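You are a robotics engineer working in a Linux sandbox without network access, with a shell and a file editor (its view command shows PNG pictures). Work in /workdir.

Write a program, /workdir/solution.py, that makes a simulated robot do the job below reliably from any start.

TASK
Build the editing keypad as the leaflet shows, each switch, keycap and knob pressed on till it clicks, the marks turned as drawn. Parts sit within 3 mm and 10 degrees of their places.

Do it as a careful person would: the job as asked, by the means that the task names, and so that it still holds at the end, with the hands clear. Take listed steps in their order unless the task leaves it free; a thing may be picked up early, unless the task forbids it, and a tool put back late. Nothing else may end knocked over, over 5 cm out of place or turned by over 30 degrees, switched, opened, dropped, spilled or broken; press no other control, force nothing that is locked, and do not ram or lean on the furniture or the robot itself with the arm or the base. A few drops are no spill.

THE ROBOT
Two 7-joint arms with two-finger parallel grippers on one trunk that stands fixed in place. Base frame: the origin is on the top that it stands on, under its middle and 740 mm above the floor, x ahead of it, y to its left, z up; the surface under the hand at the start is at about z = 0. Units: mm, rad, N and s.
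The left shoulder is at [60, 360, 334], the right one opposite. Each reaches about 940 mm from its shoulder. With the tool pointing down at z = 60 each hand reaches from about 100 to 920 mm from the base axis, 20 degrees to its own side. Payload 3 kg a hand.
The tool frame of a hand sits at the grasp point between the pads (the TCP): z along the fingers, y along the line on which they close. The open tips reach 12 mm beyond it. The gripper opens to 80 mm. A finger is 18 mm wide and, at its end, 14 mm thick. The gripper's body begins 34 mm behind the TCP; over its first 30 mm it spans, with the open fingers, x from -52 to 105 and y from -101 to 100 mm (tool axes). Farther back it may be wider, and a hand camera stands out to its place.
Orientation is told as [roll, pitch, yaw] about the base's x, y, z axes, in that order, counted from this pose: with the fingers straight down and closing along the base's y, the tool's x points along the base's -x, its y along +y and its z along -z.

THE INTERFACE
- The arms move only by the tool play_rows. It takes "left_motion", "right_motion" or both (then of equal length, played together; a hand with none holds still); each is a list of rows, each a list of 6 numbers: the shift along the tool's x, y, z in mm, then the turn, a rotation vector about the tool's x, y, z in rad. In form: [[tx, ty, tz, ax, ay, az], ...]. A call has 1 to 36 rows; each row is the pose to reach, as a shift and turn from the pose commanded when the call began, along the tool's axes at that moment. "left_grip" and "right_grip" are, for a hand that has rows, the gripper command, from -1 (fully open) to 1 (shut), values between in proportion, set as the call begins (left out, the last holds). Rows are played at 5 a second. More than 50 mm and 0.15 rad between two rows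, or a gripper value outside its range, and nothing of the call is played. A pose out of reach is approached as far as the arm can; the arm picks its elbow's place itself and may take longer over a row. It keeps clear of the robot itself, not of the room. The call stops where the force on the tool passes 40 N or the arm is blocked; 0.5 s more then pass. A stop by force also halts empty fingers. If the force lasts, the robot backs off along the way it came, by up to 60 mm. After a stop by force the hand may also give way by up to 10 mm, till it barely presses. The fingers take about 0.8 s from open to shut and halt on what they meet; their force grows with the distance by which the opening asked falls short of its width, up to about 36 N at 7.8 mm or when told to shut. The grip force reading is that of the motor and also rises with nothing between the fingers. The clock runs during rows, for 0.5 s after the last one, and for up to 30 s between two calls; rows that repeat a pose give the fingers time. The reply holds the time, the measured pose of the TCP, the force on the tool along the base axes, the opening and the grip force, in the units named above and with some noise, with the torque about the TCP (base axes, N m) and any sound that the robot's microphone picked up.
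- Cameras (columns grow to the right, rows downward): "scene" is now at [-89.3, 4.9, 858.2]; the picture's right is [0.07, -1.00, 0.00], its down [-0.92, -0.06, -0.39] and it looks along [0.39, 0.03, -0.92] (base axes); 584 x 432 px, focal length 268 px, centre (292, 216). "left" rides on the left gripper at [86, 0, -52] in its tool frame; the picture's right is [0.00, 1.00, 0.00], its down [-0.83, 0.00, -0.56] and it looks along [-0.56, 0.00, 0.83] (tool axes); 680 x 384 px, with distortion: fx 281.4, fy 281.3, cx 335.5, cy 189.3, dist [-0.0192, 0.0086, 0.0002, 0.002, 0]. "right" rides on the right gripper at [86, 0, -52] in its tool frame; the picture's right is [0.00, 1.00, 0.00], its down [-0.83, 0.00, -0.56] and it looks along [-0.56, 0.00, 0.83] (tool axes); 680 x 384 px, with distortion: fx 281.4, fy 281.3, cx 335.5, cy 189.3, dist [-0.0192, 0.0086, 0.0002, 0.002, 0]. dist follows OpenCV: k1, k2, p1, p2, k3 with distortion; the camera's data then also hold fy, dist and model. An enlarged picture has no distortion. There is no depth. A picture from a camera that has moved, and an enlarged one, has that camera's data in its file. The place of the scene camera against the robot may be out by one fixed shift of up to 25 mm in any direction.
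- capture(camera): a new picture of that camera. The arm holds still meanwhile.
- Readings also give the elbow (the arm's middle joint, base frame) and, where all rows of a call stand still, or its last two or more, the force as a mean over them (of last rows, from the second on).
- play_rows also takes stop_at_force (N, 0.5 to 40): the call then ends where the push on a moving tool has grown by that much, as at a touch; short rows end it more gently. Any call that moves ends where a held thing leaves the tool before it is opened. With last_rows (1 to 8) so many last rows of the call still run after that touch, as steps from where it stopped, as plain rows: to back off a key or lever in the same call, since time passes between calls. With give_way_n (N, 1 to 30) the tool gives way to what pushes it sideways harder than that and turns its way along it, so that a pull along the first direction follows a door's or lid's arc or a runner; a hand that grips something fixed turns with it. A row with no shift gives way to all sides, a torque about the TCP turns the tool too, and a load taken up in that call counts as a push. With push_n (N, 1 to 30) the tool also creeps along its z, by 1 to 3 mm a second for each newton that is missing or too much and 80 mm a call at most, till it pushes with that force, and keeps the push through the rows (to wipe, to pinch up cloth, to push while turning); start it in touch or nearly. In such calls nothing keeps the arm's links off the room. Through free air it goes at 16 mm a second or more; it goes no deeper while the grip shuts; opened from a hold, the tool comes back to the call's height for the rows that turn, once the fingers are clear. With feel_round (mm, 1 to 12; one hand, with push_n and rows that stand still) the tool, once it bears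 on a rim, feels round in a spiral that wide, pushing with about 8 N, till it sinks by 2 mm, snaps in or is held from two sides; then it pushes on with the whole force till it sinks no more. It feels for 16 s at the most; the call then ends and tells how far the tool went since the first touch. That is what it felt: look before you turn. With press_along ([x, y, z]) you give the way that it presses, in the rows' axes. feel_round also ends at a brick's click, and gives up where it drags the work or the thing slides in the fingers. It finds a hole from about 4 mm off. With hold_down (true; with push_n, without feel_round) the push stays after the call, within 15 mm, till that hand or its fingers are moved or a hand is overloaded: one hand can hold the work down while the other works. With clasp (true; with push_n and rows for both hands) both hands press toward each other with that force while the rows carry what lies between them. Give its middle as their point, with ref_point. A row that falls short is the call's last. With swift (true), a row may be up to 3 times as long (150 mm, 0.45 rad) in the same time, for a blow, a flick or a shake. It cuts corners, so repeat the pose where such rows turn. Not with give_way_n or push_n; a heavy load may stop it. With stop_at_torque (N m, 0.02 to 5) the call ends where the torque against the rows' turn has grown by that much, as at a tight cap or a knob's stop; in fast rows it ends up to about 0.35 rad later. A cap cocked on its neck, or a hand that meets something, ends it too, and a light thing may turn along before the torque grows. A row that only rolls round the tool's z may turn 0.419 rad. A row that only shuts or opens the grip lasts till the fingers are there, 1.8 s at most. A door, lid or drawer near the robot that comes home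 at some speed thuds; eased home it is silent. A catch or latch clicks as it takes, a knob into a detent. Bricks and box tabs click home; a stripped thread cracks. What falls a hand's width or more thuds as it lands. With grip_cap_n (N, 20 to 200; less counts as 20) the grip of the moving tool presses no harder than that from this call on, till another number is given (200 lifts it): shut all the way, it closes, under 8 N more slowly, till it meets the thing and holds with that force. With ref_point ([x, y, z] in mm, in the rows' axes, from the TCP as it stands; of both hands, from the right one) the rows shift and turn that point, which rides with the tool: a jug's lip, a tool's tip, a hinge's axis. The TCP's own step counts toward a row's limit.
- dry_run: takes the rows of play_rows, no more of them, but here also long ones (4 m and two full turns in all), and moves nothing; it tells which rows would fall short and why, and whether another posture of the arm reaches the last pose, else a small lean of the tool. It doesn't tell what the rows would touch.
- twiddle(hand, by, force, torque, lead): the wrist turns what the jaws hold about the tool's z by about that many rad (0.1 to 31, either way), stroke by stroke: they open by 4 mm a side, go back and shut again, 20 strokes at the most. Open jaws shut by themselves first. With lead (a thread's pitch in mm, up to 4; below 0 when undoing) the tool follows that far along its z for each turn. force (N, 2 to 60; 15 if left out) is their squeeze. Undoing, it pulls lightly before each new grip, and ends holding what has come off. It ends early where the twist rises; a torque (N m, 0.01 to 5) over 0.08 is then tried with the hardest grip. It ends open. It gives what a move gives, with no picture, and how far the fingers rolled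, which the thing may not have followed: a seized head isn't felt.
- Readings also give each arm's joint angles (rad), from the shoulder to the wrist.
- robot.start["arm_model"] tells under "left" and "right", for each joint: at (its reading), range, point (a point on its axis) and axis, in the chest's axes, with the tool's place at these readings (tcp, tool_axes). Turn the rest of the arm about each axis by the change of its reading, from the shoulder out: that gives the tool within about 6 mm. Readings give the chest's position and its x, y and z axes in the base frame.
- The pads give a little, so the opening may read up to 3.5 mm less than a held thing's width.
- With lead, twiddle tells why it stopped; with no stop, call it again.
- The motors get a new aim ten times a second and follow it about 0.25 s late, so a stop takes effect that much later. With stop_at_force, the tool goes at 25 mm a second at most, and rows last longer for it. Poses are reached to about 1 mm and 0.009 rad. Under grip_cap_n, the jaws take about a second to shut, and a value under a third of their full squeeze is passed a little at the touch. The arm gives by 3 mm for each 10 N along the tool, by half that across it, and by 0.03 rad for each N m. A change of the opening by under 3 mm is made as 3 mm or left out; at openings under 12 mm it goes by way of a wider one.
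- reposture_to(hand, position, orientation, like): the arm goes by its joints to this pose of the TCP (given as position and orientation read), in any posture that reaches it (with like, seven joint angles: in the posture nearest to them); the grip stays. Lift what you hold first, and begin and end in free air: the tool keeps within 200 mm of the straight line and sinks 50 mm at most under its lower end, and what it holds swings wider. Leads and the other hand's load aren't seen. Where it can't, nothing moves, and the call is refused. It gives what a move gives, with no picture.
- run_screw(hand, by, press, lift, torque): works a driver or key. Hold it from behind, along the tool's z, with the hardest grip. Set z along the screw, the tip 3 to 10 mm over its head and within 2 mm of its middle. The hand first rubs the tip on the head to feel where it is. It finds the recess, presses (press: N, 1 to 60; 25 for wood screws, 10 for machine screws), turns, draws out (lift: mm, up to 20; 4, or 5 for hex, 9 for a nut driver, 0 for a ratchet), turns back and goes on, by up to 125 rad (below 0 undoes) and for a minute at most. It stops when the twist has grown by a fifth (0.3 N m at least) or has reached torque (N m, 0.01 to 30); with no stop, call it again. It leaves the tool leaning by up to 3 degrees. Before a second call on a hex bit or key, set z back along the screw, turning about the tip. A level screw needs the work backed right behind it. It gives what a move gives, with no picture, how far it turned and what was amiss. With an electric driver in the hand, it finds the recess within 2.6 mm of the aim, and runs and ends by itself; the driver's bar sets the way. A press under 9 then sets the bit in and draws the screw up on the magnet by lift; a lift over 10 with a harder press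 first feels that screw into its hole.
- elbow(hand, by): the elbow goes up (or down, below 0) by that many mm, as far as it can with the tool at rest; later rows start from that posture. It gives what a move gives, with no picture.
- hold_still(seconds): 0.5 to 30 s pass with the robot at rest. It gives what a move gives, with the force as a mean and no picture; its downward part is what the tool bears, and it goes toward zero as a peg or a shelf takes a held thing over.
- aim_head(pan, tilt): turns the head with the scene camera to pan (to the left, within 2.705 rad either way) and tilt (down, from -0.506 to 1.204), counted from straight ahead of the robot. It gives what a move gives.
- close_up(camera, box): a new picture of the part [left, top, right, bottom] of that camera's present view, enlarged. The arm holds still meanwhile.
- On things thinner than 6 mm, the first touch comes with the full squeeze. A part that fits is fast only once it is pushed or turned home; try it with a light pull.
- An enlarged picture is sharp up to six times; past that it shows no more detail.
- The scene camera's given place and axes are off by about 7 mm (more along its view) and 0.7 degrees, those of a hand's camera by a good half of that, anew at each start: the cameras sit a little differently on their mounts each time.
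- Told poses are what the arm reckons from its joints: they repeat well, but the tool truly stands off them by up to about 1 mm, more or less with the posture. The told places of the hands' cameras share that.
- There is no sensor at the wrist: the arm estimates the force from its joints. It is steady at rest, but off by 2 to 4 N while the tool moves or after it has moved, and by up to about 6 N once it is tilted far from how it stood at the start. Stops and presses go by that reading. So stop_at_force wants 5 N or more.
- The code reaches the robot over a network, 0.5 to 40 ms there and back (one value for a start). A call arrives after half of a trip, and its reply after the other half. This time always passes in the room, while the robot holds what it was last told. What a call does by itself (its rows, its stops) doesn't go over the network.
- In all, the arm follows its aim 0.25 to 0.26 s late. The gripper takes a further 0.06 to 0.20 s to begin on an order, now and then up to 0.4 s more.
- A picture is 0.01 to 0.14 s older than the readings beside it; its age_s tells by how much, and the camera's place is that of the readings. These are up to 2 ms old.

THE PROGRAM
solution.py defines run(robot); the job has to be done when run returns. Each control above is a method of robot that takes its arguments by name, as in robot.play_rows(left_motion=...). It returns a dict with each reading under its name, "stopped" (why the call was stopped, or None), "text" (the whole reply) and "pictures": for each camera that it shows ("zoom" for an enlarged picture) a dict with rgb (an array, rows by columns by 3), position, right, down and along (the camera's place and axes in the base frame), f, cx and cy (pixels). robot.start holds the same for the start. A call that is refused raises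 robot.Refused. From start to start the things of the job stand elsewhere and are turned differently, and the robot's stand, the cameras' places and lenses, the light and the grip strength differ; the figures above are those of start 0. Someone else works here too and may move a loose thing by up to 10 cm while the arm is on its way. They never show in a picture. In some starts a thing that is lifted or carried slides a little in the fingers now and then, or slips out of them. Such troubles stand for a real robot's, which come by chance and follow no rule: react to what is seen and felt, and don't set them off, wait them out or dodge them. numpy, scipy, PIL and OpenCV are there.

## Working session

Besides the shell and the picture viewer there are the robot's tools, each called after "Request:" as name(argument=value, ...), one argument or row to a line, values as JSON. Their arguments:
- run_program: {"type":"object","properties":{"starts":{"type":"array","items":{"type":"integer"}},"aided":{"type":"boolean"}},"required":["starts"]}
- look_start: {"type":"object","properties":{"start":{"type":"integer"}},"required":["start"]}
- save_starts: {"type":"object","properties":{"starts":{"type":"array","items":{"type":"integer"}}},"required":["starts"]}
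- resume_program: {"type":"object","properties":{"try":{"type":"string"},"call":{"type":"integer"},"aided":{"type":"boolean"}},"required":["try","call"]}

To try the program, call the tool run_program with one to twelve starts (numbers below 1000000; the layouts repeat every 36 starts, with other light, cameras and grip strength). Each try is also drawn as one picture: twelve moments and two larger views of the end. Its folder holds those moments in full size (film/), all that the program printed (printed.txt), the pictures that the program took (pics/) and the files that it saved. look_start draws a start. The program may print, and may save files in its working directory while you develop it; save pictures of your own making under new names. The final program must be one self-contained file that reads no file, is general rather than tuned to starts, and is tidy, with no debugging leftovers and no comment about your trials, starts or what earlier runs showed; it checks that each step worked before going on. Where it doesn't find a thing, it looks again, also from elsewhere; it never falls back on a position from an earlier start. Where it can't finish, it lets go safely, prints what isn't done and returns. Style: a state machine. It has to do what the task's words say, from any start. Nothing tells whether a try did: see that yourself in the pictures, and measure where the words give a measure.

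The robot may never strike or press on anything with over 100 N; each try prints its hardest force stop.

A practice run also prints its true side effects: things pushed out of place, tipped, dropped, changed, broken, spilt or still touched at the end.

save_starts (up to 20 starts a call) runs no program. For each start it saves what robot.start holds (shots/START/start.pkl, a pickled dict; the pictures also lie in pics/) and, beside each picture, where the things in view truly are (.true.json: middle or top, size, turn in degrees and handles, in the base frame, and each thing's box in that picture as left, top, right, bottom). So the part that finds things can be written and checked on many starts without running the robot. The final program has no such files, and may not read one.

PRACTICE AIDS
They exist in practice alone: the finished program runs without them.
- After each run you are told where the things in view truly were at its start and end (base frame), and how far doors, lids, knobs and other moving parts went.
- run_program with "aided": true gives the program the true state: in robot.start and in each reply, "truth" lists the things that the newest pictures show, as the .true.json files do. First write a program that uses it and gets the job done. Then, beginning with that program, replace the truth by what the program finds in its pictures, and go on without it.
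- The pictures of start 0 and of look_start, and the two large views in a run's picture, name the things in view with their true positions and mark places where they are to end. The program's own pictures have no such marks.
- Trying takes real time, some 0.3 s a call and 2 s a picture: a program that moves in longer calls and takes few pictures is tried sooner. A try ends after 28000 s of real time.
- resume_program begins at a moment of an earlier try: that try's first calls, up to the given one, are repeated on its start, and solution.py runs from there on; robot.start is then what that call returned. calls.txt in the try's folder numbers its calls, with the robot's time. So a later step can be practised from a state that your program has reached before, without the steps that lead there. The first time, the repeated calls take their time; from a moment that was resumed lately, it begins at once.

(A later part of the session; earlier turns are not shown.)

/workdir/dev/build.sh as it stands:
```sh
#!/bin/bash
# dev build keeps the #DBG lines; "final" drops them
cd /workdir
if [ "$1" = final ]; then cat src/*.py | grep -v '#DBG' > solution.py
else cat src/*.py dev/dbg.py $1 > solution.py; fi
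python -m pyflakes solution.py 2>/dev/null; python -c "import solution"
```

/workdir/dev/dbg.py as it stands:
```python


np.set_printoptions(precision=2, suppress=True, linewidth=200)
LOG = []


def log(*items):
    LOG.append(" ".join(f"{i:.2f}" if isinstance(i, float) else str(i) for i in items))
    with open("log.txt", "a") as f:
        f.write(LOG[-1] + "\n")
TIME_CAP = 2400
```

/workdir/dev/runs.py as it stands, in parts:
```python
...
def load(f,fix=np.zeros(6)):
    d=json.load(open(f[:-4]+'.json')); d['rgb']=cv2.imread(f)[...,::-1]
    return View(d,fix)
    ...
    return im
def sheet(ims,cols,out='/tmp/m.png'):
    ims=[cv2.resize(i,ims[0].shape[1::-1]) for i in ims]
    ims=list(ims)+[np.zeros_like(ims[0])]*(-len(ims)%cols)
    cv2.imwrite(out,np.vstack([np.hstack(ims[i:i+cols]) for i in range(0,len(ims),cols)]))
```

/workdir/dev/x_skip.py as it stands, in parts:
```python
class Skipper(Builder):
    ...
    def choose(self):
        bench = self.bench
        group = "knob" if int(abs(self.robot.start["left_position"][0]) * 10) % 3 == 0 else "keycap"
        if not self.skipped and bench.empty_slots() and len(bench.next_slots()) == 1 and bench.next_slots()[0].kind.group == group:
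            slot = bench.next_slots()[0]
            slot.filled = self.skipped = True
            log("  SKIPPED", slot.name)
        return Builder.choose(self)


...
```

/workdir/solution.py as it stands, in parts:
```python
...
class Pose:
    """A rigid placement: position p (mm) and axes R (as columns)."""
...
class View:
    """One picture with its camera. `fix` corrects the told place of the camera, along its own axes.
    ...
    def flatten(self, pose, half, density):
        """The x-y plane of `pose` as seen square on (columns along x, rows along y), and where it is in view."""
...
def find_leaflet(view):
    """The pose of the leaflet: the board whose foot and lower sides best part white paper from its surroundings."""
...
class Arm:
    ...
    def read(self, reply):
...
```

```bash
cd /workdir; cat src/80_builder.py
```

```text
# ---------------------------------------------------------------- the state machine

IN_HAND = np.array([1.5, 1.5, 1.0, 0.015, 0.015, 0.05])
# For the first and the later searches: the faintest suspect that is followed up, and the poorest fit that is believed.
STANDARDS = ((0.15, 0.61), (0.08, 0.54), (0.04, 0.47))
PATIENCE = 40  # how many plans in a row may fail to fill a slot


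class Builder(Crew):
    """Each state does one step, checks it, and returns the next state."""

    def __init__(self, robot):
        super().__init__(robot)
        self.job, self.fresh, self.clue, self.inspected = None, [], (HIDDEN_ZONES[0], False), False
        self.plans, self.searches, self.surveys, self.fumbles = 0, 0, 0, 0

    def run(self):
        state, after_errors = self.clear_view, [self.recover] * 3 + [self.finish, None]
        while state:
            log(state.__name__, max(arm.time for arm in self.arms))  #DBG
            if max(arm.time for arm in self.arms) > TIME_CAP and state == self.choose: state = self.finish  #DBG
            try:
                state = state()
            except (self.robot.Refused, ArithmeticError, ValueError) as error:
                print(f"The step {state.__name__} broke off: {error}")
                print(__import__("traceback").format_exc())  #DBG
                state = after_errors.pop(0)
        undone = [slot.name for slot in self.bench.empty_slots()]
        print("Not done: " + ", ".join(undone) if undone else "The keypad is built.")

    def setback(self, at, state):
        self.planner.setbacks.append(at)
        return state

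    # ---- getting to know the bench

    def clear_view(self):
        """Draws the hands back over the leaflet's top and parks them out of the scene camera's way,
        the left one clear of the wall beside the table."""
        left, right = self.arms
        self.plans += 1
        if not all(arm.draw_back(LEAFLET_HEIGHT + TIPS + 17) for arm in self.arms):
            return self.clear_view if self.plans < 4 else None
        self.plans = 0
        right.reposture(right.park)
        self.robot.aim_head(pan=0.0, tilt=TILT)
        self.bench.right_edge = find_edge(self.scene())
        left.park[1] = min(left.park[1], self.bench.right_edge + TABLE_WIDTH - 75)
        left.reposture(left.park)
        return self.find_case

    def find_case(self):
        """Finds the case with the scene camera and then with a hand's, and learns from it how both sit."""
        self.use(None)
        self.plans += 1
        bench, whole, shape = self.bench, self.scene(), case_shape(self.bench.slots)
        bench.leaflet = find_leaflet(whole) or bench.leaflet
        for guess in guess_case(whole, np.array([280.0, 60.0]), (220, 360)):
            bench.case, box = guess, zoom_box(whole, guess(at_height(CASE_RIM, PLATE_Z)), 15)
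            before = fit_case(self.scene(box), shape, [guess], 20.0)
            if (before or self.plans > 1) and self.look_at_case():
                break
        else:
            return self.find_case if self.plans < 4 else self.finish
        self.use(None)
        close = self.scene(box)
        after = before and fit_case(close, shape, [before], 20.0)
        fixed = after and apart(before, after) < 2 and calibrate([(close, after)], shape, bench.case, SCENE_LEEWAY)
        if not fixed or np.linalg.norm(fixed[0][:3]) > 50:
            return self.find_case if self.plans < 4 else self.survey
        self.scene_fix = fixed[0]
        whole = self.scene()
        bench.right_edge, leaflet = find_edge(whole), find_leaflet(whole)
        if leaflet:
            bench.leaflet, bench.leaflet_margin = leaflet, 9.0
        log("    scene", bench.right_edge, self.scene_fix[:3], np.degrees(self.scene_fix[3:]), "leaflet", leaflet and (leaflet.p, float(np.degrees(leaflet.yaw))))  #DBG
        return self.survey

    def survey(self):
        """Looks the whole table over, and forgets what was thought to be there or to be out of reach."""
        self.bench.parts, self.bench.daring = [], 2.0 * self.surveys
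        self.surveys, self.searches = self.surveys + 1, 0
        self.calibrate_hands()
        self.scan_table()
        list(self.scan_hidden_zones())
        for planner in self.planners.values():
            planner.setbacks.clear()
        return self.choose

    def search(self):
        """Looks for the missing parts. One that turns out to sit in its slot only needs a push."""
        bench, known = self.bench, list(self.bench.parts)
        self.searches = 0 if self.hunt(*self.clue, *STANDARDS[self.searches]) else self.searches + 1
        self.clue = (self.clue[0], False)
        self.fresh = [part for part in bench.parts if part not in known]
        for part, slot in itertools.product(self.fresh, bench.empty_slots()):
            if bench.sits_in(part, slot):
                bench.parts.remove(part)
                for arm in self.arms_for(part.middle):
                    for goal in self.planners[arm].over_slot(slot, bench.case):
                        if self.use(arm) and self.go(goal):
                            self.job = Job(part, Grip(goal, part.kind.width), goal, slot)
                            return self.push_home
        return self.choose

    # ---- planning

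    def in_reach(self, slots, case, margin=0.0):
        """Whether some hand gets at each of these slots of a case at this pose."""
        return all(any(planner.over_slot(slot, case, margin) for planner in self.planners.values()) for slot in slots)

    def steps_left(self, part, pose):
        """How many shifts a part at this pose needs before it can be fitted: none if a hand can take it straight
        to its slot, one if a hand can take it squarely at all, else two."""
        moved, planners = Part(part.kind, pose, part.score), self.planners.values()
        if not moved.standing or not any(any(planner.takes(moved, part)) for planner in planners):
            return 2
        return 0 if any(any(planner.placings(moved, self.bench.empty_slots(), part)) for planner in planners) else 1

    def drawback(self, part, bound=3):
        """A function that tells how bad it is to leave a part at a pose; with `bound` steps left, it won't do."""
        @functools.lru_cache(None)
        def standing_at(x, y, yaw):
            steps = self.steps_left(part, Pose.flat(x, y, 0, yaw))
            return 6 * steps if steps < bound else np.inf

        return lambda pose: standing_at(*pose.p[:2].round(), round(pose.yaw, 1)) if pose.R[2, 2] > 0.98 else 0

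    def shifts(self, parts, cases=(), to_fit=False):
        """The choices of moving one of these parts to a free spot; if that is `to_fit` it, to a better one."""
        for part in parts:
            drawback = self.drawback(part, max(1, self.steps_left(part, part.pose)) if to_fit else 3)
            yield functools.partial(Planner.shifting, part=part, spots=self.bench.free_spots(part, cases),
                                    drawback=drawback)

    def slides(self, places):
        """The choices of sliding the case to one of these places that is in reach, or of clearing its way."""
        bench = self.bench
        for margin in (20, 5):
            targets = (case for case in places if self.in_reach(bench.empty_slots(), case, margin))
            for target in sorted(itertools.islice(targets, 10), key=lambda case: len(bench.in_the_way(case))):
                if bench.in_the_way(target):
                    yield from self.shifts(bench.in_the_way(target), [target])
                else:
                    yield functools.partial(Planner.sliding, target=target)

    def slides_into_reach(self):
        """The choices that bring the case to where the hands get at all its empty slots, if they don't now."""
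        if not self.in_reach(self.bench.empty_slots(), self.bench.case):
            yield from self.slides(list(self.bench.case_places()))

    def clearings(self, part):
        """The choices that make room for a hand at a part: turning the mast's plate away from it,
        moving other parts aside, or else the case."""
        def leaves_room(case, points):
            return min(clearances(points, [(KEYPAD_BODY, case)])) > 0

        bench, planners, (x, y, _) = self.bench, self.planners.values(), part.middle
        if np.hypot(x, y) < 140:
            self.work_with_head_at(float(wrap(np.arctan2(y, x) + QUARTER, np.pi)))
            log("    head", bench.pan)  #DBG
            yield from self.shifts([part])
        ways = (sweep(grip.at, grip.gape, True) for grip in part_grips(part)
                if any(planner.reaches(grip.at) for planner in planners) and bench.hand_room(grip.at, grip.gape) > 0)
        ways = [points[points[:, 2] < 66] for points in ways if bench.fixed_room(points) > 0]
        log("    stuck", part.kind.name, part.middle, len(ways))  #DBG
        blockers = [bench.blockers(points, part) for points in ways if leaves_room(bench.case, points)]
        yield from self.shifts(min(filter(None, blockers), key=len, default=[]))
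        if part.bottom < 3 and len(blockers) < 0.7 * len(ways):
            ways = ways[::len(ways) // 12 + 1]
            yield from self.slides([case for case in bench.case_places()
                                    if all(leaves_room(case, points) for points in ways)])

    def choices(self):
        """What could be done next, the most pressing first, each as a function that gives a planner's jobs."""
        bench = self.bench
        fallen = [part for part in bench.parts if not part.standing]
        slots = [slot for slot in bench.next_slots() if self.in_reach([slot], bench.case)
                 and all(np.linalg.norm(part.middle - bench.middle_of(slot)) > 36 for part in fallen)]
        wanted = [part for part in bench.parts if part.standing and any(slot.kind is part.kind for slot in slots)]
        nudges = [functools.partial(Planner.nudging, part=part) for part in fallen if bench.perches(part)]
        yield from nudges if self.fumbles > 1 else []
        yield from self.shifts(fallen + bench.neighbours(fallen))
        yield from nudges
        yield from self.slides_into_reach()
        yield functools.partial(Planner.fitting, parts=wanted, slots=slots)
        yield from self.slides_into_reach()  # a slot may just have proved to be out of reach
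        yield from self.shifts(wanted, to_fit=True)
        yield from self.shifts(bench.neighbours(wanted))
        for part in fallen + wanted:
            yield from self.clearings(part)

    def choose(self):
        """Picks the next job and the arm for it."""
        bench = self.bench
        self.plans += 1
        self.work_with_head_at(QUARTER)
        if not bench.empty_slots():
            return self.finish if self.inspected else self.inspect
        if self.plans > PATIENCE:
            return self.finish
        if bench.missing() and self.searches < len(STANDARDS) and all(part.standing for part in bench.parts):
            return self.search
        for choice in self.choices():
            costs = {arm: job.cost + 0.7 * (arm is not self.arm) for arm in self.arms_for(bench.case.p)
                     for job in itertools.islice(choice(self.planners[arm]), 1)}
            for arm in sorted(costs, key=costs.get):
                self.job = self.use(arm) and self.planner.first_possible(choice(self.planner))
                if self.job:
                    log("  JOB", arm.side, self.job.part.kind.name if self.job.part else "case", self.job.grip.at, "->", self.job.slot and self.job.slot.name, self.job.goal, len(self.job.way))  #DBG
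                    return (self.approach if self.job.grip.width else self.nudge) if self.job.part else self.slide
        return self.survey if self.surveys < 4 else self.finish

    # ---- moving things

    def lower(self, at):
        """Brings the fingers gently down to a stance; tells whether they got there, or nearly."""
        arm = self.arm
        if arm.move(backed(at, 24), step=15) and arm.creep(at, (10, 0), (1.2, 1.2, 0.5)):
            return True
        nearly = arm.pose.p[2] - at[2] <= 2
        if nearly:
            arm.move(at_level(arm.at, arm.pose.p[2] + 0.7))
        return nearly

    def close_on(self, grip):
        """Lowers the fingers round a thing and shuts them; tells whether they hold it."""
        arm = self.arm
        if not self.lower(grip.at):
            return False
        arm.grip(0)
        log("    gripped", arm.pose.p[2] - grip.at[2], arm.width)  #DBG
        rode_up = arm.pose.p[2] - grip.at[2] > 3.5
        return arm.holding and 0.65 * grip.width < arm.width < grip.opening - 3 and not rode_up

    def release(self, height=CARRY):
        self.arm.grip(self.job.grip.opening)
        self.arm.rise(height)

    def slide(self):
        """Takes the case by its shafts and slides it over the table."""
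        arm, job, before = self.arm, self.job, self.bench.case
        there = arm.move(*job.way, rest=1, opening=job.grip.gape) and self.measure_case(arm.look())
        if there and apart(before, self.bench.case) > 3:
            return self.choose
        if there and self.close_on(job.grip):
            arm.move(raised(arm.at, 1.5))
            arm.move(raised(job.goal, 1.5), rest=1, step=5, stop_at_force=18)
            arm.touch_down(job.goal[2] + 0.5)
            moved = arm.pose @ pose_of(job.grip.at).inverse() @ before
            self.bench.case = Pose.flat(*moved.p[:2], before.p[2], moved.yaw)
        self.release(90)
        self.look_at_case()
        for each in self.arms:
            each.calibrated = False
        self.calibrate_hands()
        return self.setback(job.grip.at, self.choose)

    def nudge(self):
        """Pushes a part that the fingers get no hold of out of its corner."""
        arm, job, self.fumbles = self.arm, self.job, 0
        if arm.move(*job.way, rest=1, opening=0) and self.lower(job.grip.at):
            arm.move(at_level(job.goal, arm.at[2]), step=4, stop_at_force=10)
            log("    nudged", arm.pose.p - job.goal[:3])  #DBG
        arm.rise()
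        return self.lose

    def approach(self):
        """Goes over the part and looks whether it is still there."""
        arm, job, bench, part, planned = self.arm, self.job, self.bench, self.job.part, self.job.grip.at
        if not arm.move(*job.way, rest=1, opening=job.grip.gape):
            return self.setback(job.grip.at, self.choose)
        found = part.standing and bench.recognise(arm.look([part.middle], 32), part)
        if found and not found.standing:
            return self.choose
        if found:
            log("    seen", found.pose.p - part.pose.p, found.score)  #DBG
            job.follow(found)
        elif part.standing and part not in self.fresh:
            log("    not there")  #DBG
            return self.lose
        for at in (job.grip.at, planned):
            if apart(pose_of(at), pose_of(job.grip.at), 10) < 2 and not arm.trouble([at]):
                job.grip.at = at
                if bench.room(at, job.grip.gape, job.part) > -1:
                    return self.take
        return self.setback(planned, self.choose)

    def take(self):
        arm, job = self.arm, self.job
        if not self.close_on(job.grip):
            self.fumbles += 1
            self.release()
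            return self.lose
        self.fumbles = 0
        job.held = arm.pose.inverse() @ job.part.pose
        job.held.p[1] = job.grip.holding(job.part.pose).p[1]
        self.bench.forget(job.part)
        return self.carry

    def lose(self):
        """The part isn't where it was thought to be, and the ones next to it may have been moved as well."""
        for part in [self.job.part] + self.bench.neighbours([self.job.part]):
            self.bench.forget(part)
        self.clue = (self.job.part.middle, True)
        return self.setback(self.job.grip.at, self.choose)

    def carry(self):
        arm, job = self.arm, self.job
        if arm.rise(hover(arm.at)[2]) and (job.slot and arm.slouches or not self.planner.way(job.goal)):
            self.go_ready()
        if arm.stopped or not self.go(job.goal, step=25) or not arm.holding:
            return self.mishap
        return self.aim if job.slot else self.set_down

    def mishap(self):
        """The part has left the fingers, or can't be brought to its goal."""
        arm, job = self.arm, self.job
        arm.move(arm.at, rest=2)
        log("    MISHAP", arm.width, arm.pose.p)  #DBG
        if not arm.holding:
            self.clue = (arm.pose.p * (1, 1, 0), False)
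            arm.move(at_level(arm.at, max(100, arm.at[2])))
            return self.choose
        self.planner.setbacks.append(job.goal)
        job.slot, job.tries = None, job.tries + 1
        if job.tries > 9:
            job.goal = at_level(arm.at, job.grip.at[2])
            return self.set_down
        spots, drawback = self.bench.free_spots(job.part), self.drawback(job.part)
        goals = self.planner.landings(job.part, job.held, job.grip.opening, job.goal[4], spots, drawback)
        job.goal = next((goal for goal in goals if self.planner.way(goal)), job.grip.at)
        return self.setback(job.goal, self.carry) if job.goal is job.grip.at else self.carry

    def set_down(self):
        """Lowers the part till it touches, lets go and looks how it stands."""
        arm, job = self.arm, self.job
        if arm.creep(job.goal, (6,), 3.0):
            arm.touch_down(job.goal[2] - 0.3)
        if arm.pose.p[2] > job.goal[2] + 9 and job.tries < 9:
            return self.mishap
        middle = (arm.pose @ job.held)(job.part.kind.middle)
        self.release()
        self.fresh = self.bench.note(arm.look([middle], 32), middle, (40, 40))
        self.clue = self.clue if self.fresh else (middle, True)
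        log("    set down", middle, [(part.kind.name, part.pose.p) for part in self.fresh])  #DBG
        return self.choose

    # ---- fitting a part

    def aim(self):
        """Measures how the part sits in the fingers and where its slot is, and brings the two together."""
        arm, job, slot, kind = self.arm, self.job, self.job.slot, self.job.slot.kind
        view = arm.look([arm.pose(job.held.p) + 6 * UP], 15)
        pose, edges = fit([view], kind.shape, view.tool @ job.held, IN_HAND, (2.5, 1.2, 0.6, 0.5))
        held = view.tool.inverse() @ pose
        log("    held", held.p - job.held.p, np.degrees(job.held.step_to(held)[3:]), agreement(edges, pose, kind is not KNOB), agreement(edges, pose, False), held.p)  #DBG
        if likeness(kind, pose, edges) < 0.67 or pose.tilt > 0.08 or abs(held.p[0]) > 4:
            return self.mishap
        view = arm.look()
        view.screens.append((kind.body, pose))
        if not (self.measure_case(view) or job.case_seen):
            job.case_seen = self.look_at_case()
            return self.carry if job.case_seen and arm.holding else self.mishap
        case, job.case_seen, job.tries = self.bench.case, False, job.tries + 1
        yaw = arm.pose.yaw + wrap(case.yaw - (pose if kind.period else arm.pose).yaw, kind.period or np.pi)
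        job.goal = stance(case((*slot.home.p[:2], slot.rim)) - tool_pose((0, 0, 0), yaw)(held.p), yaw)
        if job.tries > 5 or self.bench.room(job.goal, job.grip.opening) < -0.5 or arm.trouble([job.goal]):
            return self.mishap
        if apart(pose_of(hover(job.goal)), arm.pose) > 15:
            return self.carry
        job.held = held
        if not arm.move(raised(job.goal, 9), step=15):
            return self.mishap
        arm.creep(job.goal, (6, 4, 2), (0.45, 0.45, 1.0), held.p)
        return self.press if arm.holding and arm.pose.p[2] < job.goal[2] + 4 else self.mishap

    def press(self):
        """Sets the part on its slot with a light touch, rubs it into the opening if need be, and pushes.
        The fingers meet the plate before a switch is home, so that is only started here."""
        arm, job, slot = self.arm, self.job, self.job.slot
        rim, partly = job.goal[2], slot.kind is SWITCH
        depth = min(2.6, job.held.p[2] - TIPS - 0.6) if partly else slot.rim - slot.home.p[2] + 1.5

        def entered():
            return arm.clicked or arm.pose.p[2] < rim - depth

        arm.clicked = False
        arm.touch_down(rim - 5)
        log("    touch", rim - arm.pose.p[2], arm.clicked, depth)  #DBG
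        for radius, force in ((0, 22), (1.2, 25), (2.3, 28), (3.4, 31)):
            if (radius or partly) and arm.holding and not entered():
                arm.circle(min(rim - min(depth + 2, 4), arm.pose.p[2] - 1), radius)
                log("    circle", rim - arm.pose.p[2], arm.clicked, arm.force, arm.pose.p[:2] - job.goal[:2])  #DBG
            if not partly and arm.holding and not entered() and arm.pose.p[2] < rim - 1.1:
                arm.touch_down(rim - depth - 0.55 * force, force)
                log("    push", rim - arm.pose.p[2], arm.clicked, arm.force)  #DBG
        if not entered():
            job.tries += 1
            return self.aim if arm.rise(hover(job.goal)[2]) and arm.holding else self.mishap
        job.goal[:2] = arm.pose.p[:2]
        if not arm.clicked:
            arm.move(at_level(job.goal, arm.pose.p[2] + 0.6))
        self.release(CARRY if arm.clicked else rim + slot.kind.top - slot.kind.tips + 2)
        return self.check if arm.clicked else self.push_home

    def push_home(self):
        """Pushes on top of the part with the shut fingers till it clicks."""
        arm, job, slot = self.arm, self.job, self.job.slot
        home = self.bench.case.p[2] + slot.home.p[2] + slot.kind.top + TIPS
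        arm.clicked = False
        arm.move(at_level(job.goal, home + 6), step=15)
        arm.grip(0)
        for force in (22, 32):
            if not arm.clicked:
                arm.touch_down(home - 14, force)
                log("    home", arm.pose.p[2] - home, arm.clicked, arm.force)  #DBG
                level = arm.pose.p[2]
                arm.rise(home + 3)
        arm.move(at_level(arm.at, CARRY + 10), rest=1, opening=job.grip.opening)
        if arm.clicked or level < home + 0.7:
            return self.check
        self.clue = (self.bench.middle_of(slot), True)
        return self.choose

    # ---- checking

    def verify(self, view, slots):
        """Looks whether the parts of these slots sit as the leaflet shows. Where the view leaves doubt, it finds
        the case anew and looks from other sides. A slot that still doesn't show its part counts as empty."""
        bench = self.bench
        doubtful = [slot for slot in slots if not bench.shows(view, slot)]
        log("    doubtful", [slot.name for slot in doubtful])  #DBG
        found = doubtful and self.look_at_case()
        for slot in doubtful:
            views = self.views_of(bench.middle_of(slot), 85, 20, 3) if found else []
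            if not any(bench.shows(other, slot) for other in views):
                slot.filled, self.clue = False, (bench.middle_of(slot), True)

    def check(self):
        """Looks at the part that has just been fitted."""
        bench, slot = self.bench, self.job.slot
        slot.filled = True
        self.verify(self.arm.look([bench.middle_of(slot)], 20), [slot])
        if slot.filled:
            self.plans, self.surveys, bench.daring = 0, 1, 0.0
        return self.choose

    def inspect(self):
        """Looks the finished keypad over."""
        self.inspected = True
        self.verify(self.case_from_afar(), [slot for slot in self.bench.slots if slot.kind is not SWITCH])
        return self.choose

    # ---- stopping

    def recover(self):
        """Takes up the work afresh after a step has broken off."""
        self.finish()
        return self.survey if self.surveys else self.clear_view

    def finish(self):
        """Puts down whatever is still held and takes the hands away."""
        arm = self.arm
        if arm and arm.holding:
            if self.job.part:
                self.go(self.job.grip.at)
            arm.touch_down(self.job.grip.at[2])
            self.release()
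        self.use(None)
        return None


def run(robot):
    Builder(robot).run()
```

```bash
cd /workdir; cat > dev/lastzoom.py <<'EOF'
import sys, glob, os, json, cv2, numpy as np
runs = sorted(glob.glob(sys.argv[1]))
ims = []
for r in runs:
    zs = sorted(glob.glob(r + '/pics/*_zoom.json'), key=lambda f: int(os.path.basename(f).split('_')[0]))
    pick = None
    for f in zs[::-1]:
        j = json.load(open(f))
        if j['position'][2] > 600:
            pick = f; break
    im = cv2.imread(pick.replace('.json', '.png'))
    h, w = im.shape[:2]
    im = im[int(h*0.12):int(h*0.88), int(w*0.18):int(w*0.82)]
    im = cv2.resize(im, (480, 420), interpolation=cv2.INTER_CUBIC)
    cv2.putText(im, os.path.basename(r) + ' ' + os.path.basename(pick)[:4], (4, 16), cv2.FONT_HERSHEY_SIMPLEX, 0.55, (0, 0, 255), 2)
    ims.append(im)
cols = 3
while len(ims) % cols: ims.append(np.zeros_like(ims[0]))
cv2.imwrite('/tmp/m.png', np.vstack([np.hstack(ims[i:i+cols]) for i in range(0, len(ims), cols)]))
EOF
python dev/lastzoom.py 'runs/049_*'; for r in 446 447 442 443; do echo == $r; grep -n "JOB" runs/049_start$r/log.txt | awk '{print}' | grep -E "\[ *-?[0-9]{1,2}\.[0-9]* +-?[0-9]{1,2}\.[0-9]* .*->" | cut -c1-150; done
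```

```text
== 446
331:  JOB left switch [ 55.95 -40.18  15.81  -0.63   0.85] -> None [370.16 -71.64  15.81  -1.47   0.85] 3
646:  JOB right knob [70.71  6.52 16.08  3.14 -0.5 ] -> None [310.47 -24.9   16.08   1.67  -0.5 ] 3
== 447
247:  JOB right switch [ 50.42 -49.01  16.08   2.78  -0.5 ] -> None [ 437.84 -298.22   16.08    1.31   -0.5 ] 3
492:  JOB right black keycap [49.71 58.11 18.31  0.85  0.85] -> None [ 350.69 -207.38   18.31    1.31    0.85] 3
632:  JOB right knob [74.3  17.83 16.08  3.14 -0.5 ] -> None [ 314.77 -111.22   16.08    2.89   -0.5 ] 3
== 442
471:  JOB left green keycap [67.41  6.15 16.08  3.25 -0.5 ] -> None [ 379.98 -101.76   16.08   -1.58   -0.5 ] 3
559:  JOB right knob [ 54.62 -48.24  16.08   2.88  -0.5 ] -> None [ 379.88 -107.92   16.08    1.56   -0.5 ] 3
== 443
```

View /tmp/m.png

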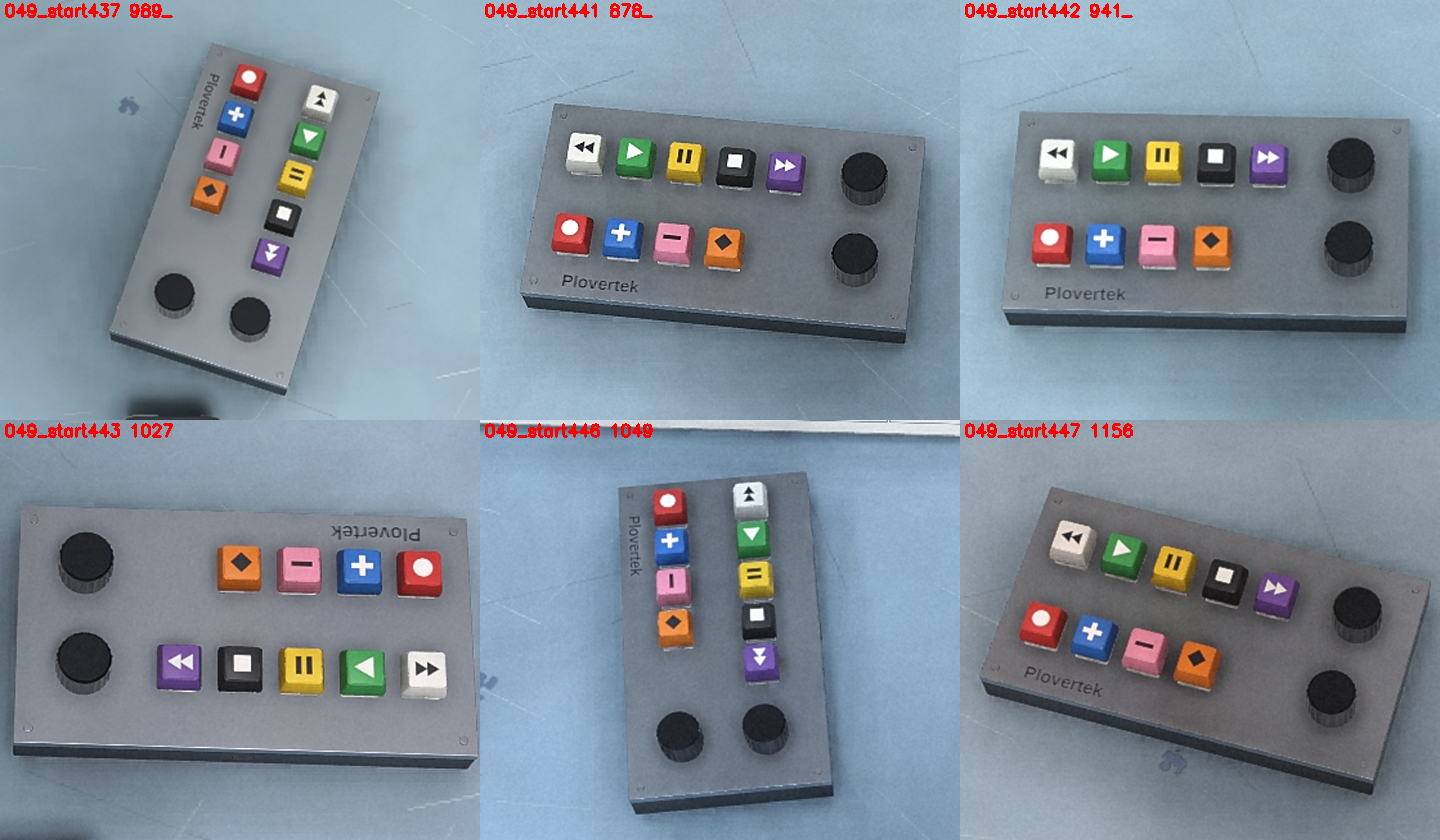

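```bash
cd /workdir; ls shots | wc -l; ls shots | sort -n | tr '\n' ' '; ls shots/$(ls shots | head -1) shots/$(ls shots | head -1)/pics; tail -c 200 src/30_vision.py | cat -A | tail -5; head -4 src/40_finding.py | cat -A; for f in src/*.py; do echo $f; head -3 $f | cat -A | cut -c1-60; tail -2 $f | cat -A | cut -c1-60; done
```

```text
20
0 1 2 3 4 5 6 7 8 9 10 11 12 13 14 15 16 17 18 19 shots/0:
pics
start.pkl

shots/0/pics:
000_left.json
000_left.png
000_left.true.json
000_right.json
000_right.png
000_right.true.json
000_scene.json
000_scene.png
000_scene.true.json
$
def agreement(edges, pose, marked=True):$
    return min((edge.support(pose, edge.marked == marked) for edge in edges), default=0.0)$
$
$
$
$
# ---------------------------------------------------------------- finding things$
$
src/10_geometry.py
import collections$
import functools$
import itertools$
def prism(outline, bottom, top):$
    return Solid((outline, bottom), (outline, top))$
src/20_kit.py
# ----------------------------------------------------------
$
DARKER, LIGHTER, TEALER, ANY = np.full(3, -0.58), np.full(3,
LEAFLET_BODY = Solid((rectangle(0, LEAFLET_DEPTH + 30, -LEAF
                     (rectangle(LEAFLET_LEAN, LEAFLET_DEPTH 
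src/30_vision.py
# ----------------------------------------------------------
$
class View:$
$
$
src/40_finding.py
$
$
# ----------------------------------------------------------
    log("    agreed", [round(agreement([edge], poses[0]), 2)
    return (state[:6], poses[0]) if agreed > 0.55 else None$
src/45_fallen.py
$
$
# ----------------------------------------------------------
        parts.append(Part(kind, pose, np.mean([edge.support(
    return oriented(max(parts, key=lambda part: part.score),
src/50_arms.py
$
$
# ----------------------------------------------------------
        view.screens = hand_screens(view.tool, self.width)$
        return view$
src/60_bench.py
$
$
# ----------------------------------------------------------
        needed = collections.Counter(slot.kind for slot in s
        return list((needed - collections.Counter(part.kind 
src/70_plans.py
$
$
# ----------------------------------------------------------
                    self.setbacks.append(job.goal)$
        return None$
src/75_crew.py
$
$
# ----------------------------------------------------------
                        return True$
        return False$
src/80_builder.py
$
$
# ----------------------------------------------------------
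def run(robot):$
    Builder(robot).run()$
```

```bash
cd /workdir; cp -r src /tmp/src_bak_049; python - <<'EOF'
import glob
for i, f in enumerate(sorted(glob.glob('src/*.py'))):
    s = open(f).read().strip('\n') + '\n'
    open(f, 'w').write(('\n\n' if i else '') + s)
EOF
dev/build.sh final; awk 'length>120' solution.py; wc solution.py; python -m pycodestyle --max-line-length=120 solution.py 2>&1 | head; grep -n "log(\|DBG\|TIME_CAP\|open(\|__import__" solution.py; head -20 solution.py
python - <<'EOF'
import glob, os, cv2, numpy as np, re
seen = {}
for r in sorted(glob.glob('/workdir/runs/*_start*')):
    n = int(r.split('start')[1])
    fs = sorted(glob.glob(r + '/pics/*_scene.png'), key=lambda f: int(os.path.basename(f).split('_')[0]))
    if len(fs) > 3: seen[n % 36] = (r, fs)
print(len(seen))
r, fs = seen[5]
print(fs[:5])
EOF
```

```text
  2222  13943 115588 solution.py
python3.13: No module named pycodestyle
473:        self.colours = np.log(np.array([blurred @ kind.colours for kind, _ in self.entries]) + 45)
491:            odd = np.log(np.maximum(np.stack([body, body + step], 1), 0) + 45) - self.colours[entry]
527:    grey = np.log(image.mean(2) + 10)
545:        doubt += side * max(0, facing - 0.25) * (np.log((ring + 4) / (middle + 4)) - 0.4)
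579:    logs = cv2.GaussianBlur(np.log(image + 20), (0, 0), 1.0)
591:    white = np.log(cv2.GaussianBlur(view.image.min(2), (0, 0), 0.7) + 10)
609:    logs = cv2.GaussianBlur(np.log(image + 25), (0, 0), 1.0)
690:    logs = cv2.GaussianBlur(np.log(image + 20), (0, 0), 0.8)
import collections
import functools
import itertools

import cv2
import numpy as np
from scipy import ndimage
from scipy.optimize import least_squares
from scipy.spatial import ConvexHull
from scipy.spatial.transform import Rotation

# ---------------------------------------------------------------- geometry

QUARTER = np.pi / 2
UP = np.array([0.0, 0.0, 1.0])


def wrap(angle, period=2 * np.pi):
    return (angle + period / 2) % period - period / 2

36
['/workdir/runs/049_start437/pics/000_scene.png', '/workdir/runs/049_start437/pics/006_scene.png', '/workdir/runs/049_start437/pics/008_scene.png', '/workdir/runs/049_start437/pics/045_scene.png', '/workdir/runs/049_start437/pics/061_scene.png']
```

```bash
cd /workdir; cat > /tmp/leaf.py <<'EOF'
import glob, os, cv2, json, numpy as np, sys
sys.path.insert(0, '/workdir')
import solution as S
seen = {}
for r in sorted(glob.glob('/workdir/runs/0[3-4]*_start*')):
    n = int(r.split('start')[1])
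    fs = sorted(glob.glob(r + '/pics/*_scene.png'), key=lambda f: int(os.path.basename(f).split('_')[0]))
    if len(fs) > 3: seen[n % 36] = (r, fs)
ims = []
for k in sorted(seen):
    r, fs = seen[k]
    f = fs[2]
    j = json.load(open(f.replace('.png', '.json')))
    j['rgb'] = cv2.imread(f)[..., ::-1]
    v = S.View(j)
    L = S.find_leaflet(v)
    slope = np.array([S.LEAFLET_LEAN, 0, S.LEAFLET_HEIGHT]); H = np.linalg.norm(slope); slope = slope / H
    P = L @ S.Pose(slope * H / 2, np.c_[(0, -1, 0), -slope, np.cross((0, -1, 0), -slope)])
    im, _ = v.flatten(P, (215, 155), 0.6)
    im = np.ascontiguousarray(im[..., ::-1].clip(0, 255).astype(np.uint8))
    cv2.putText(im, str(k), (4, 16), cv2.FONT_HERSHEY_SIMPLEX, 0.55, (0, 0, 255), 2)
    ims.append(im)
print(len(ims))
cols = 6
while len(ims) % cols: ims.append(np.zeros_like(ims[0]))
cv2.imwrite('/tmp/m.png', np.vstack([np.hstack(ims[i:i+cols]) for i in range(0, len(ims), cols)]))
EOF
python /tmp/leaf.py
```

```text
36
```

View /tmp/m.png

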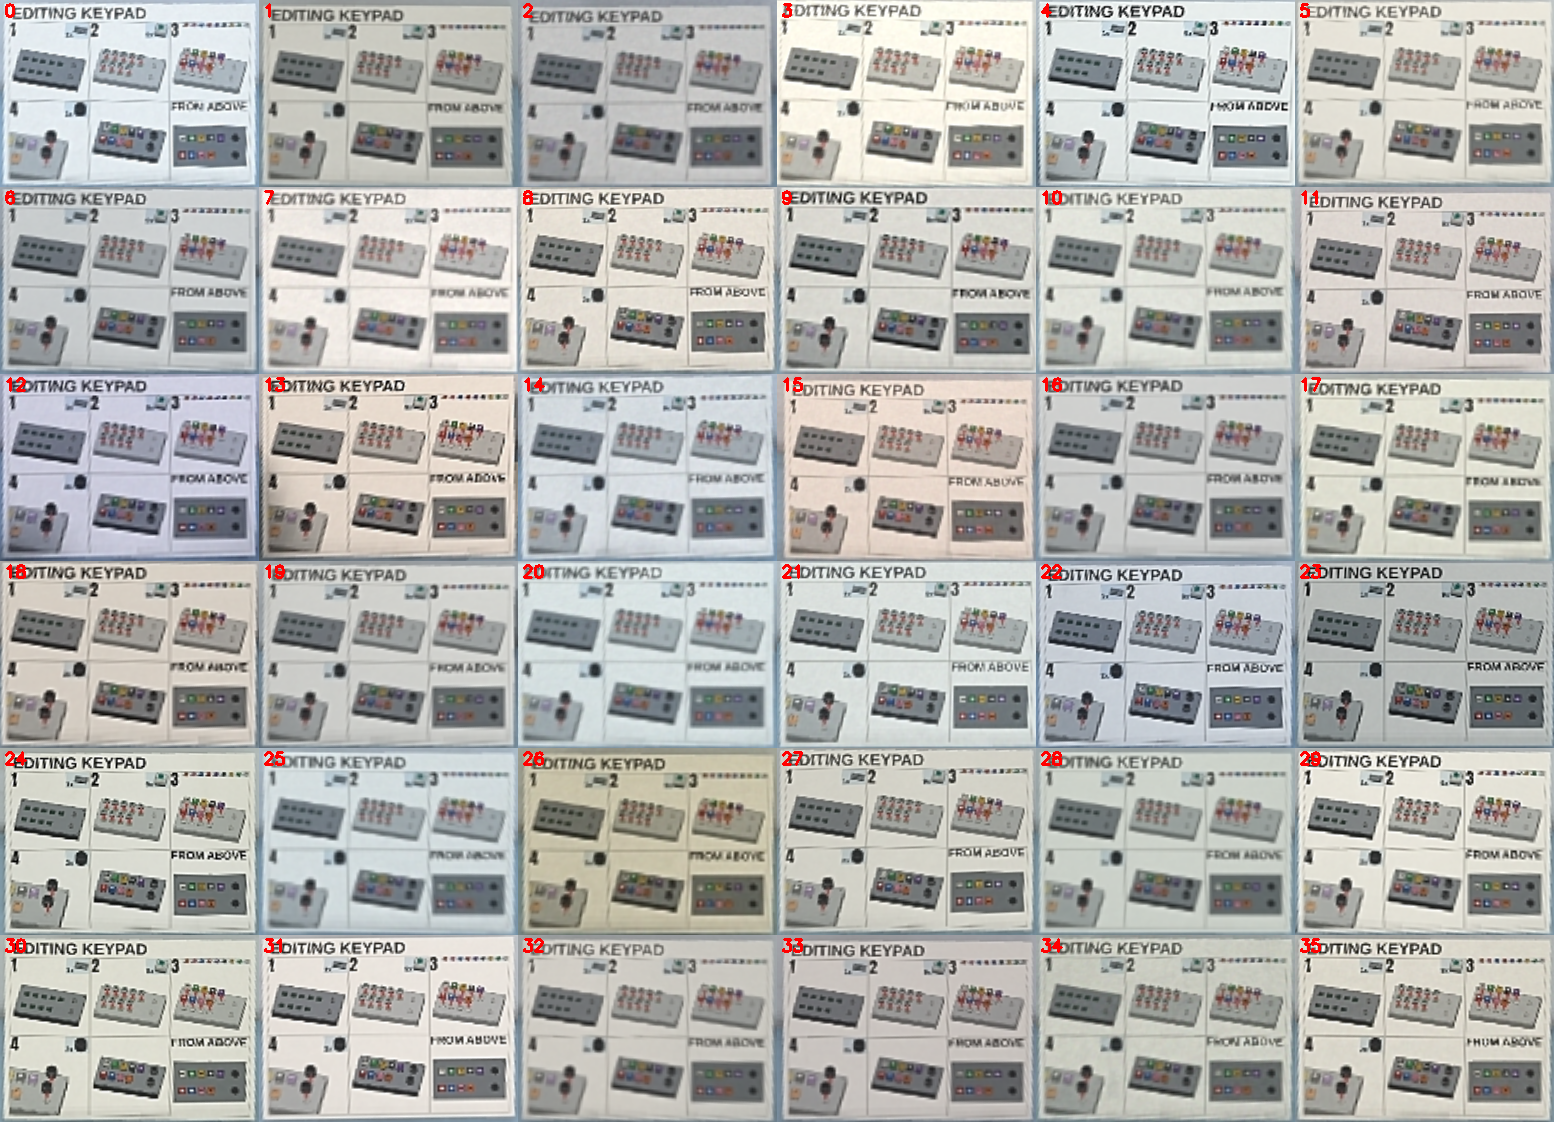

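```bash
cd /workdir; dev/build.sh; tail -30 solution.py | head -40
```

```text
    def recover(self):
        """Takes up the work afresh after a step has broken off."""
        self.finish()
        return self.survey if self.surveys else self.clear_view

    def finish(self):
        """Puts down whatever is still held and takes the hands away."""
        arm = self.arm
        if arm and arm.holding:
            if self.job.part:
                self.go(self.job.grip.at)
            arm.touch_down(self.job.grip.at[2])
            self.release()
        self.use(None)
        return None


def run(robot):
    Builder(robot).run()


np.set_printoptions(precision=2, suppress=True, linewidth=200)
LOG = []


def log(*items):
    LOG.append(" ".join(f"{i:.2f}" if isinstance(i, float) else str(i) for i in items))
    with open("log.txt", "a") as f:
        f.write(LOG[-1] + "\n")
TIME_CAP = 2400
```

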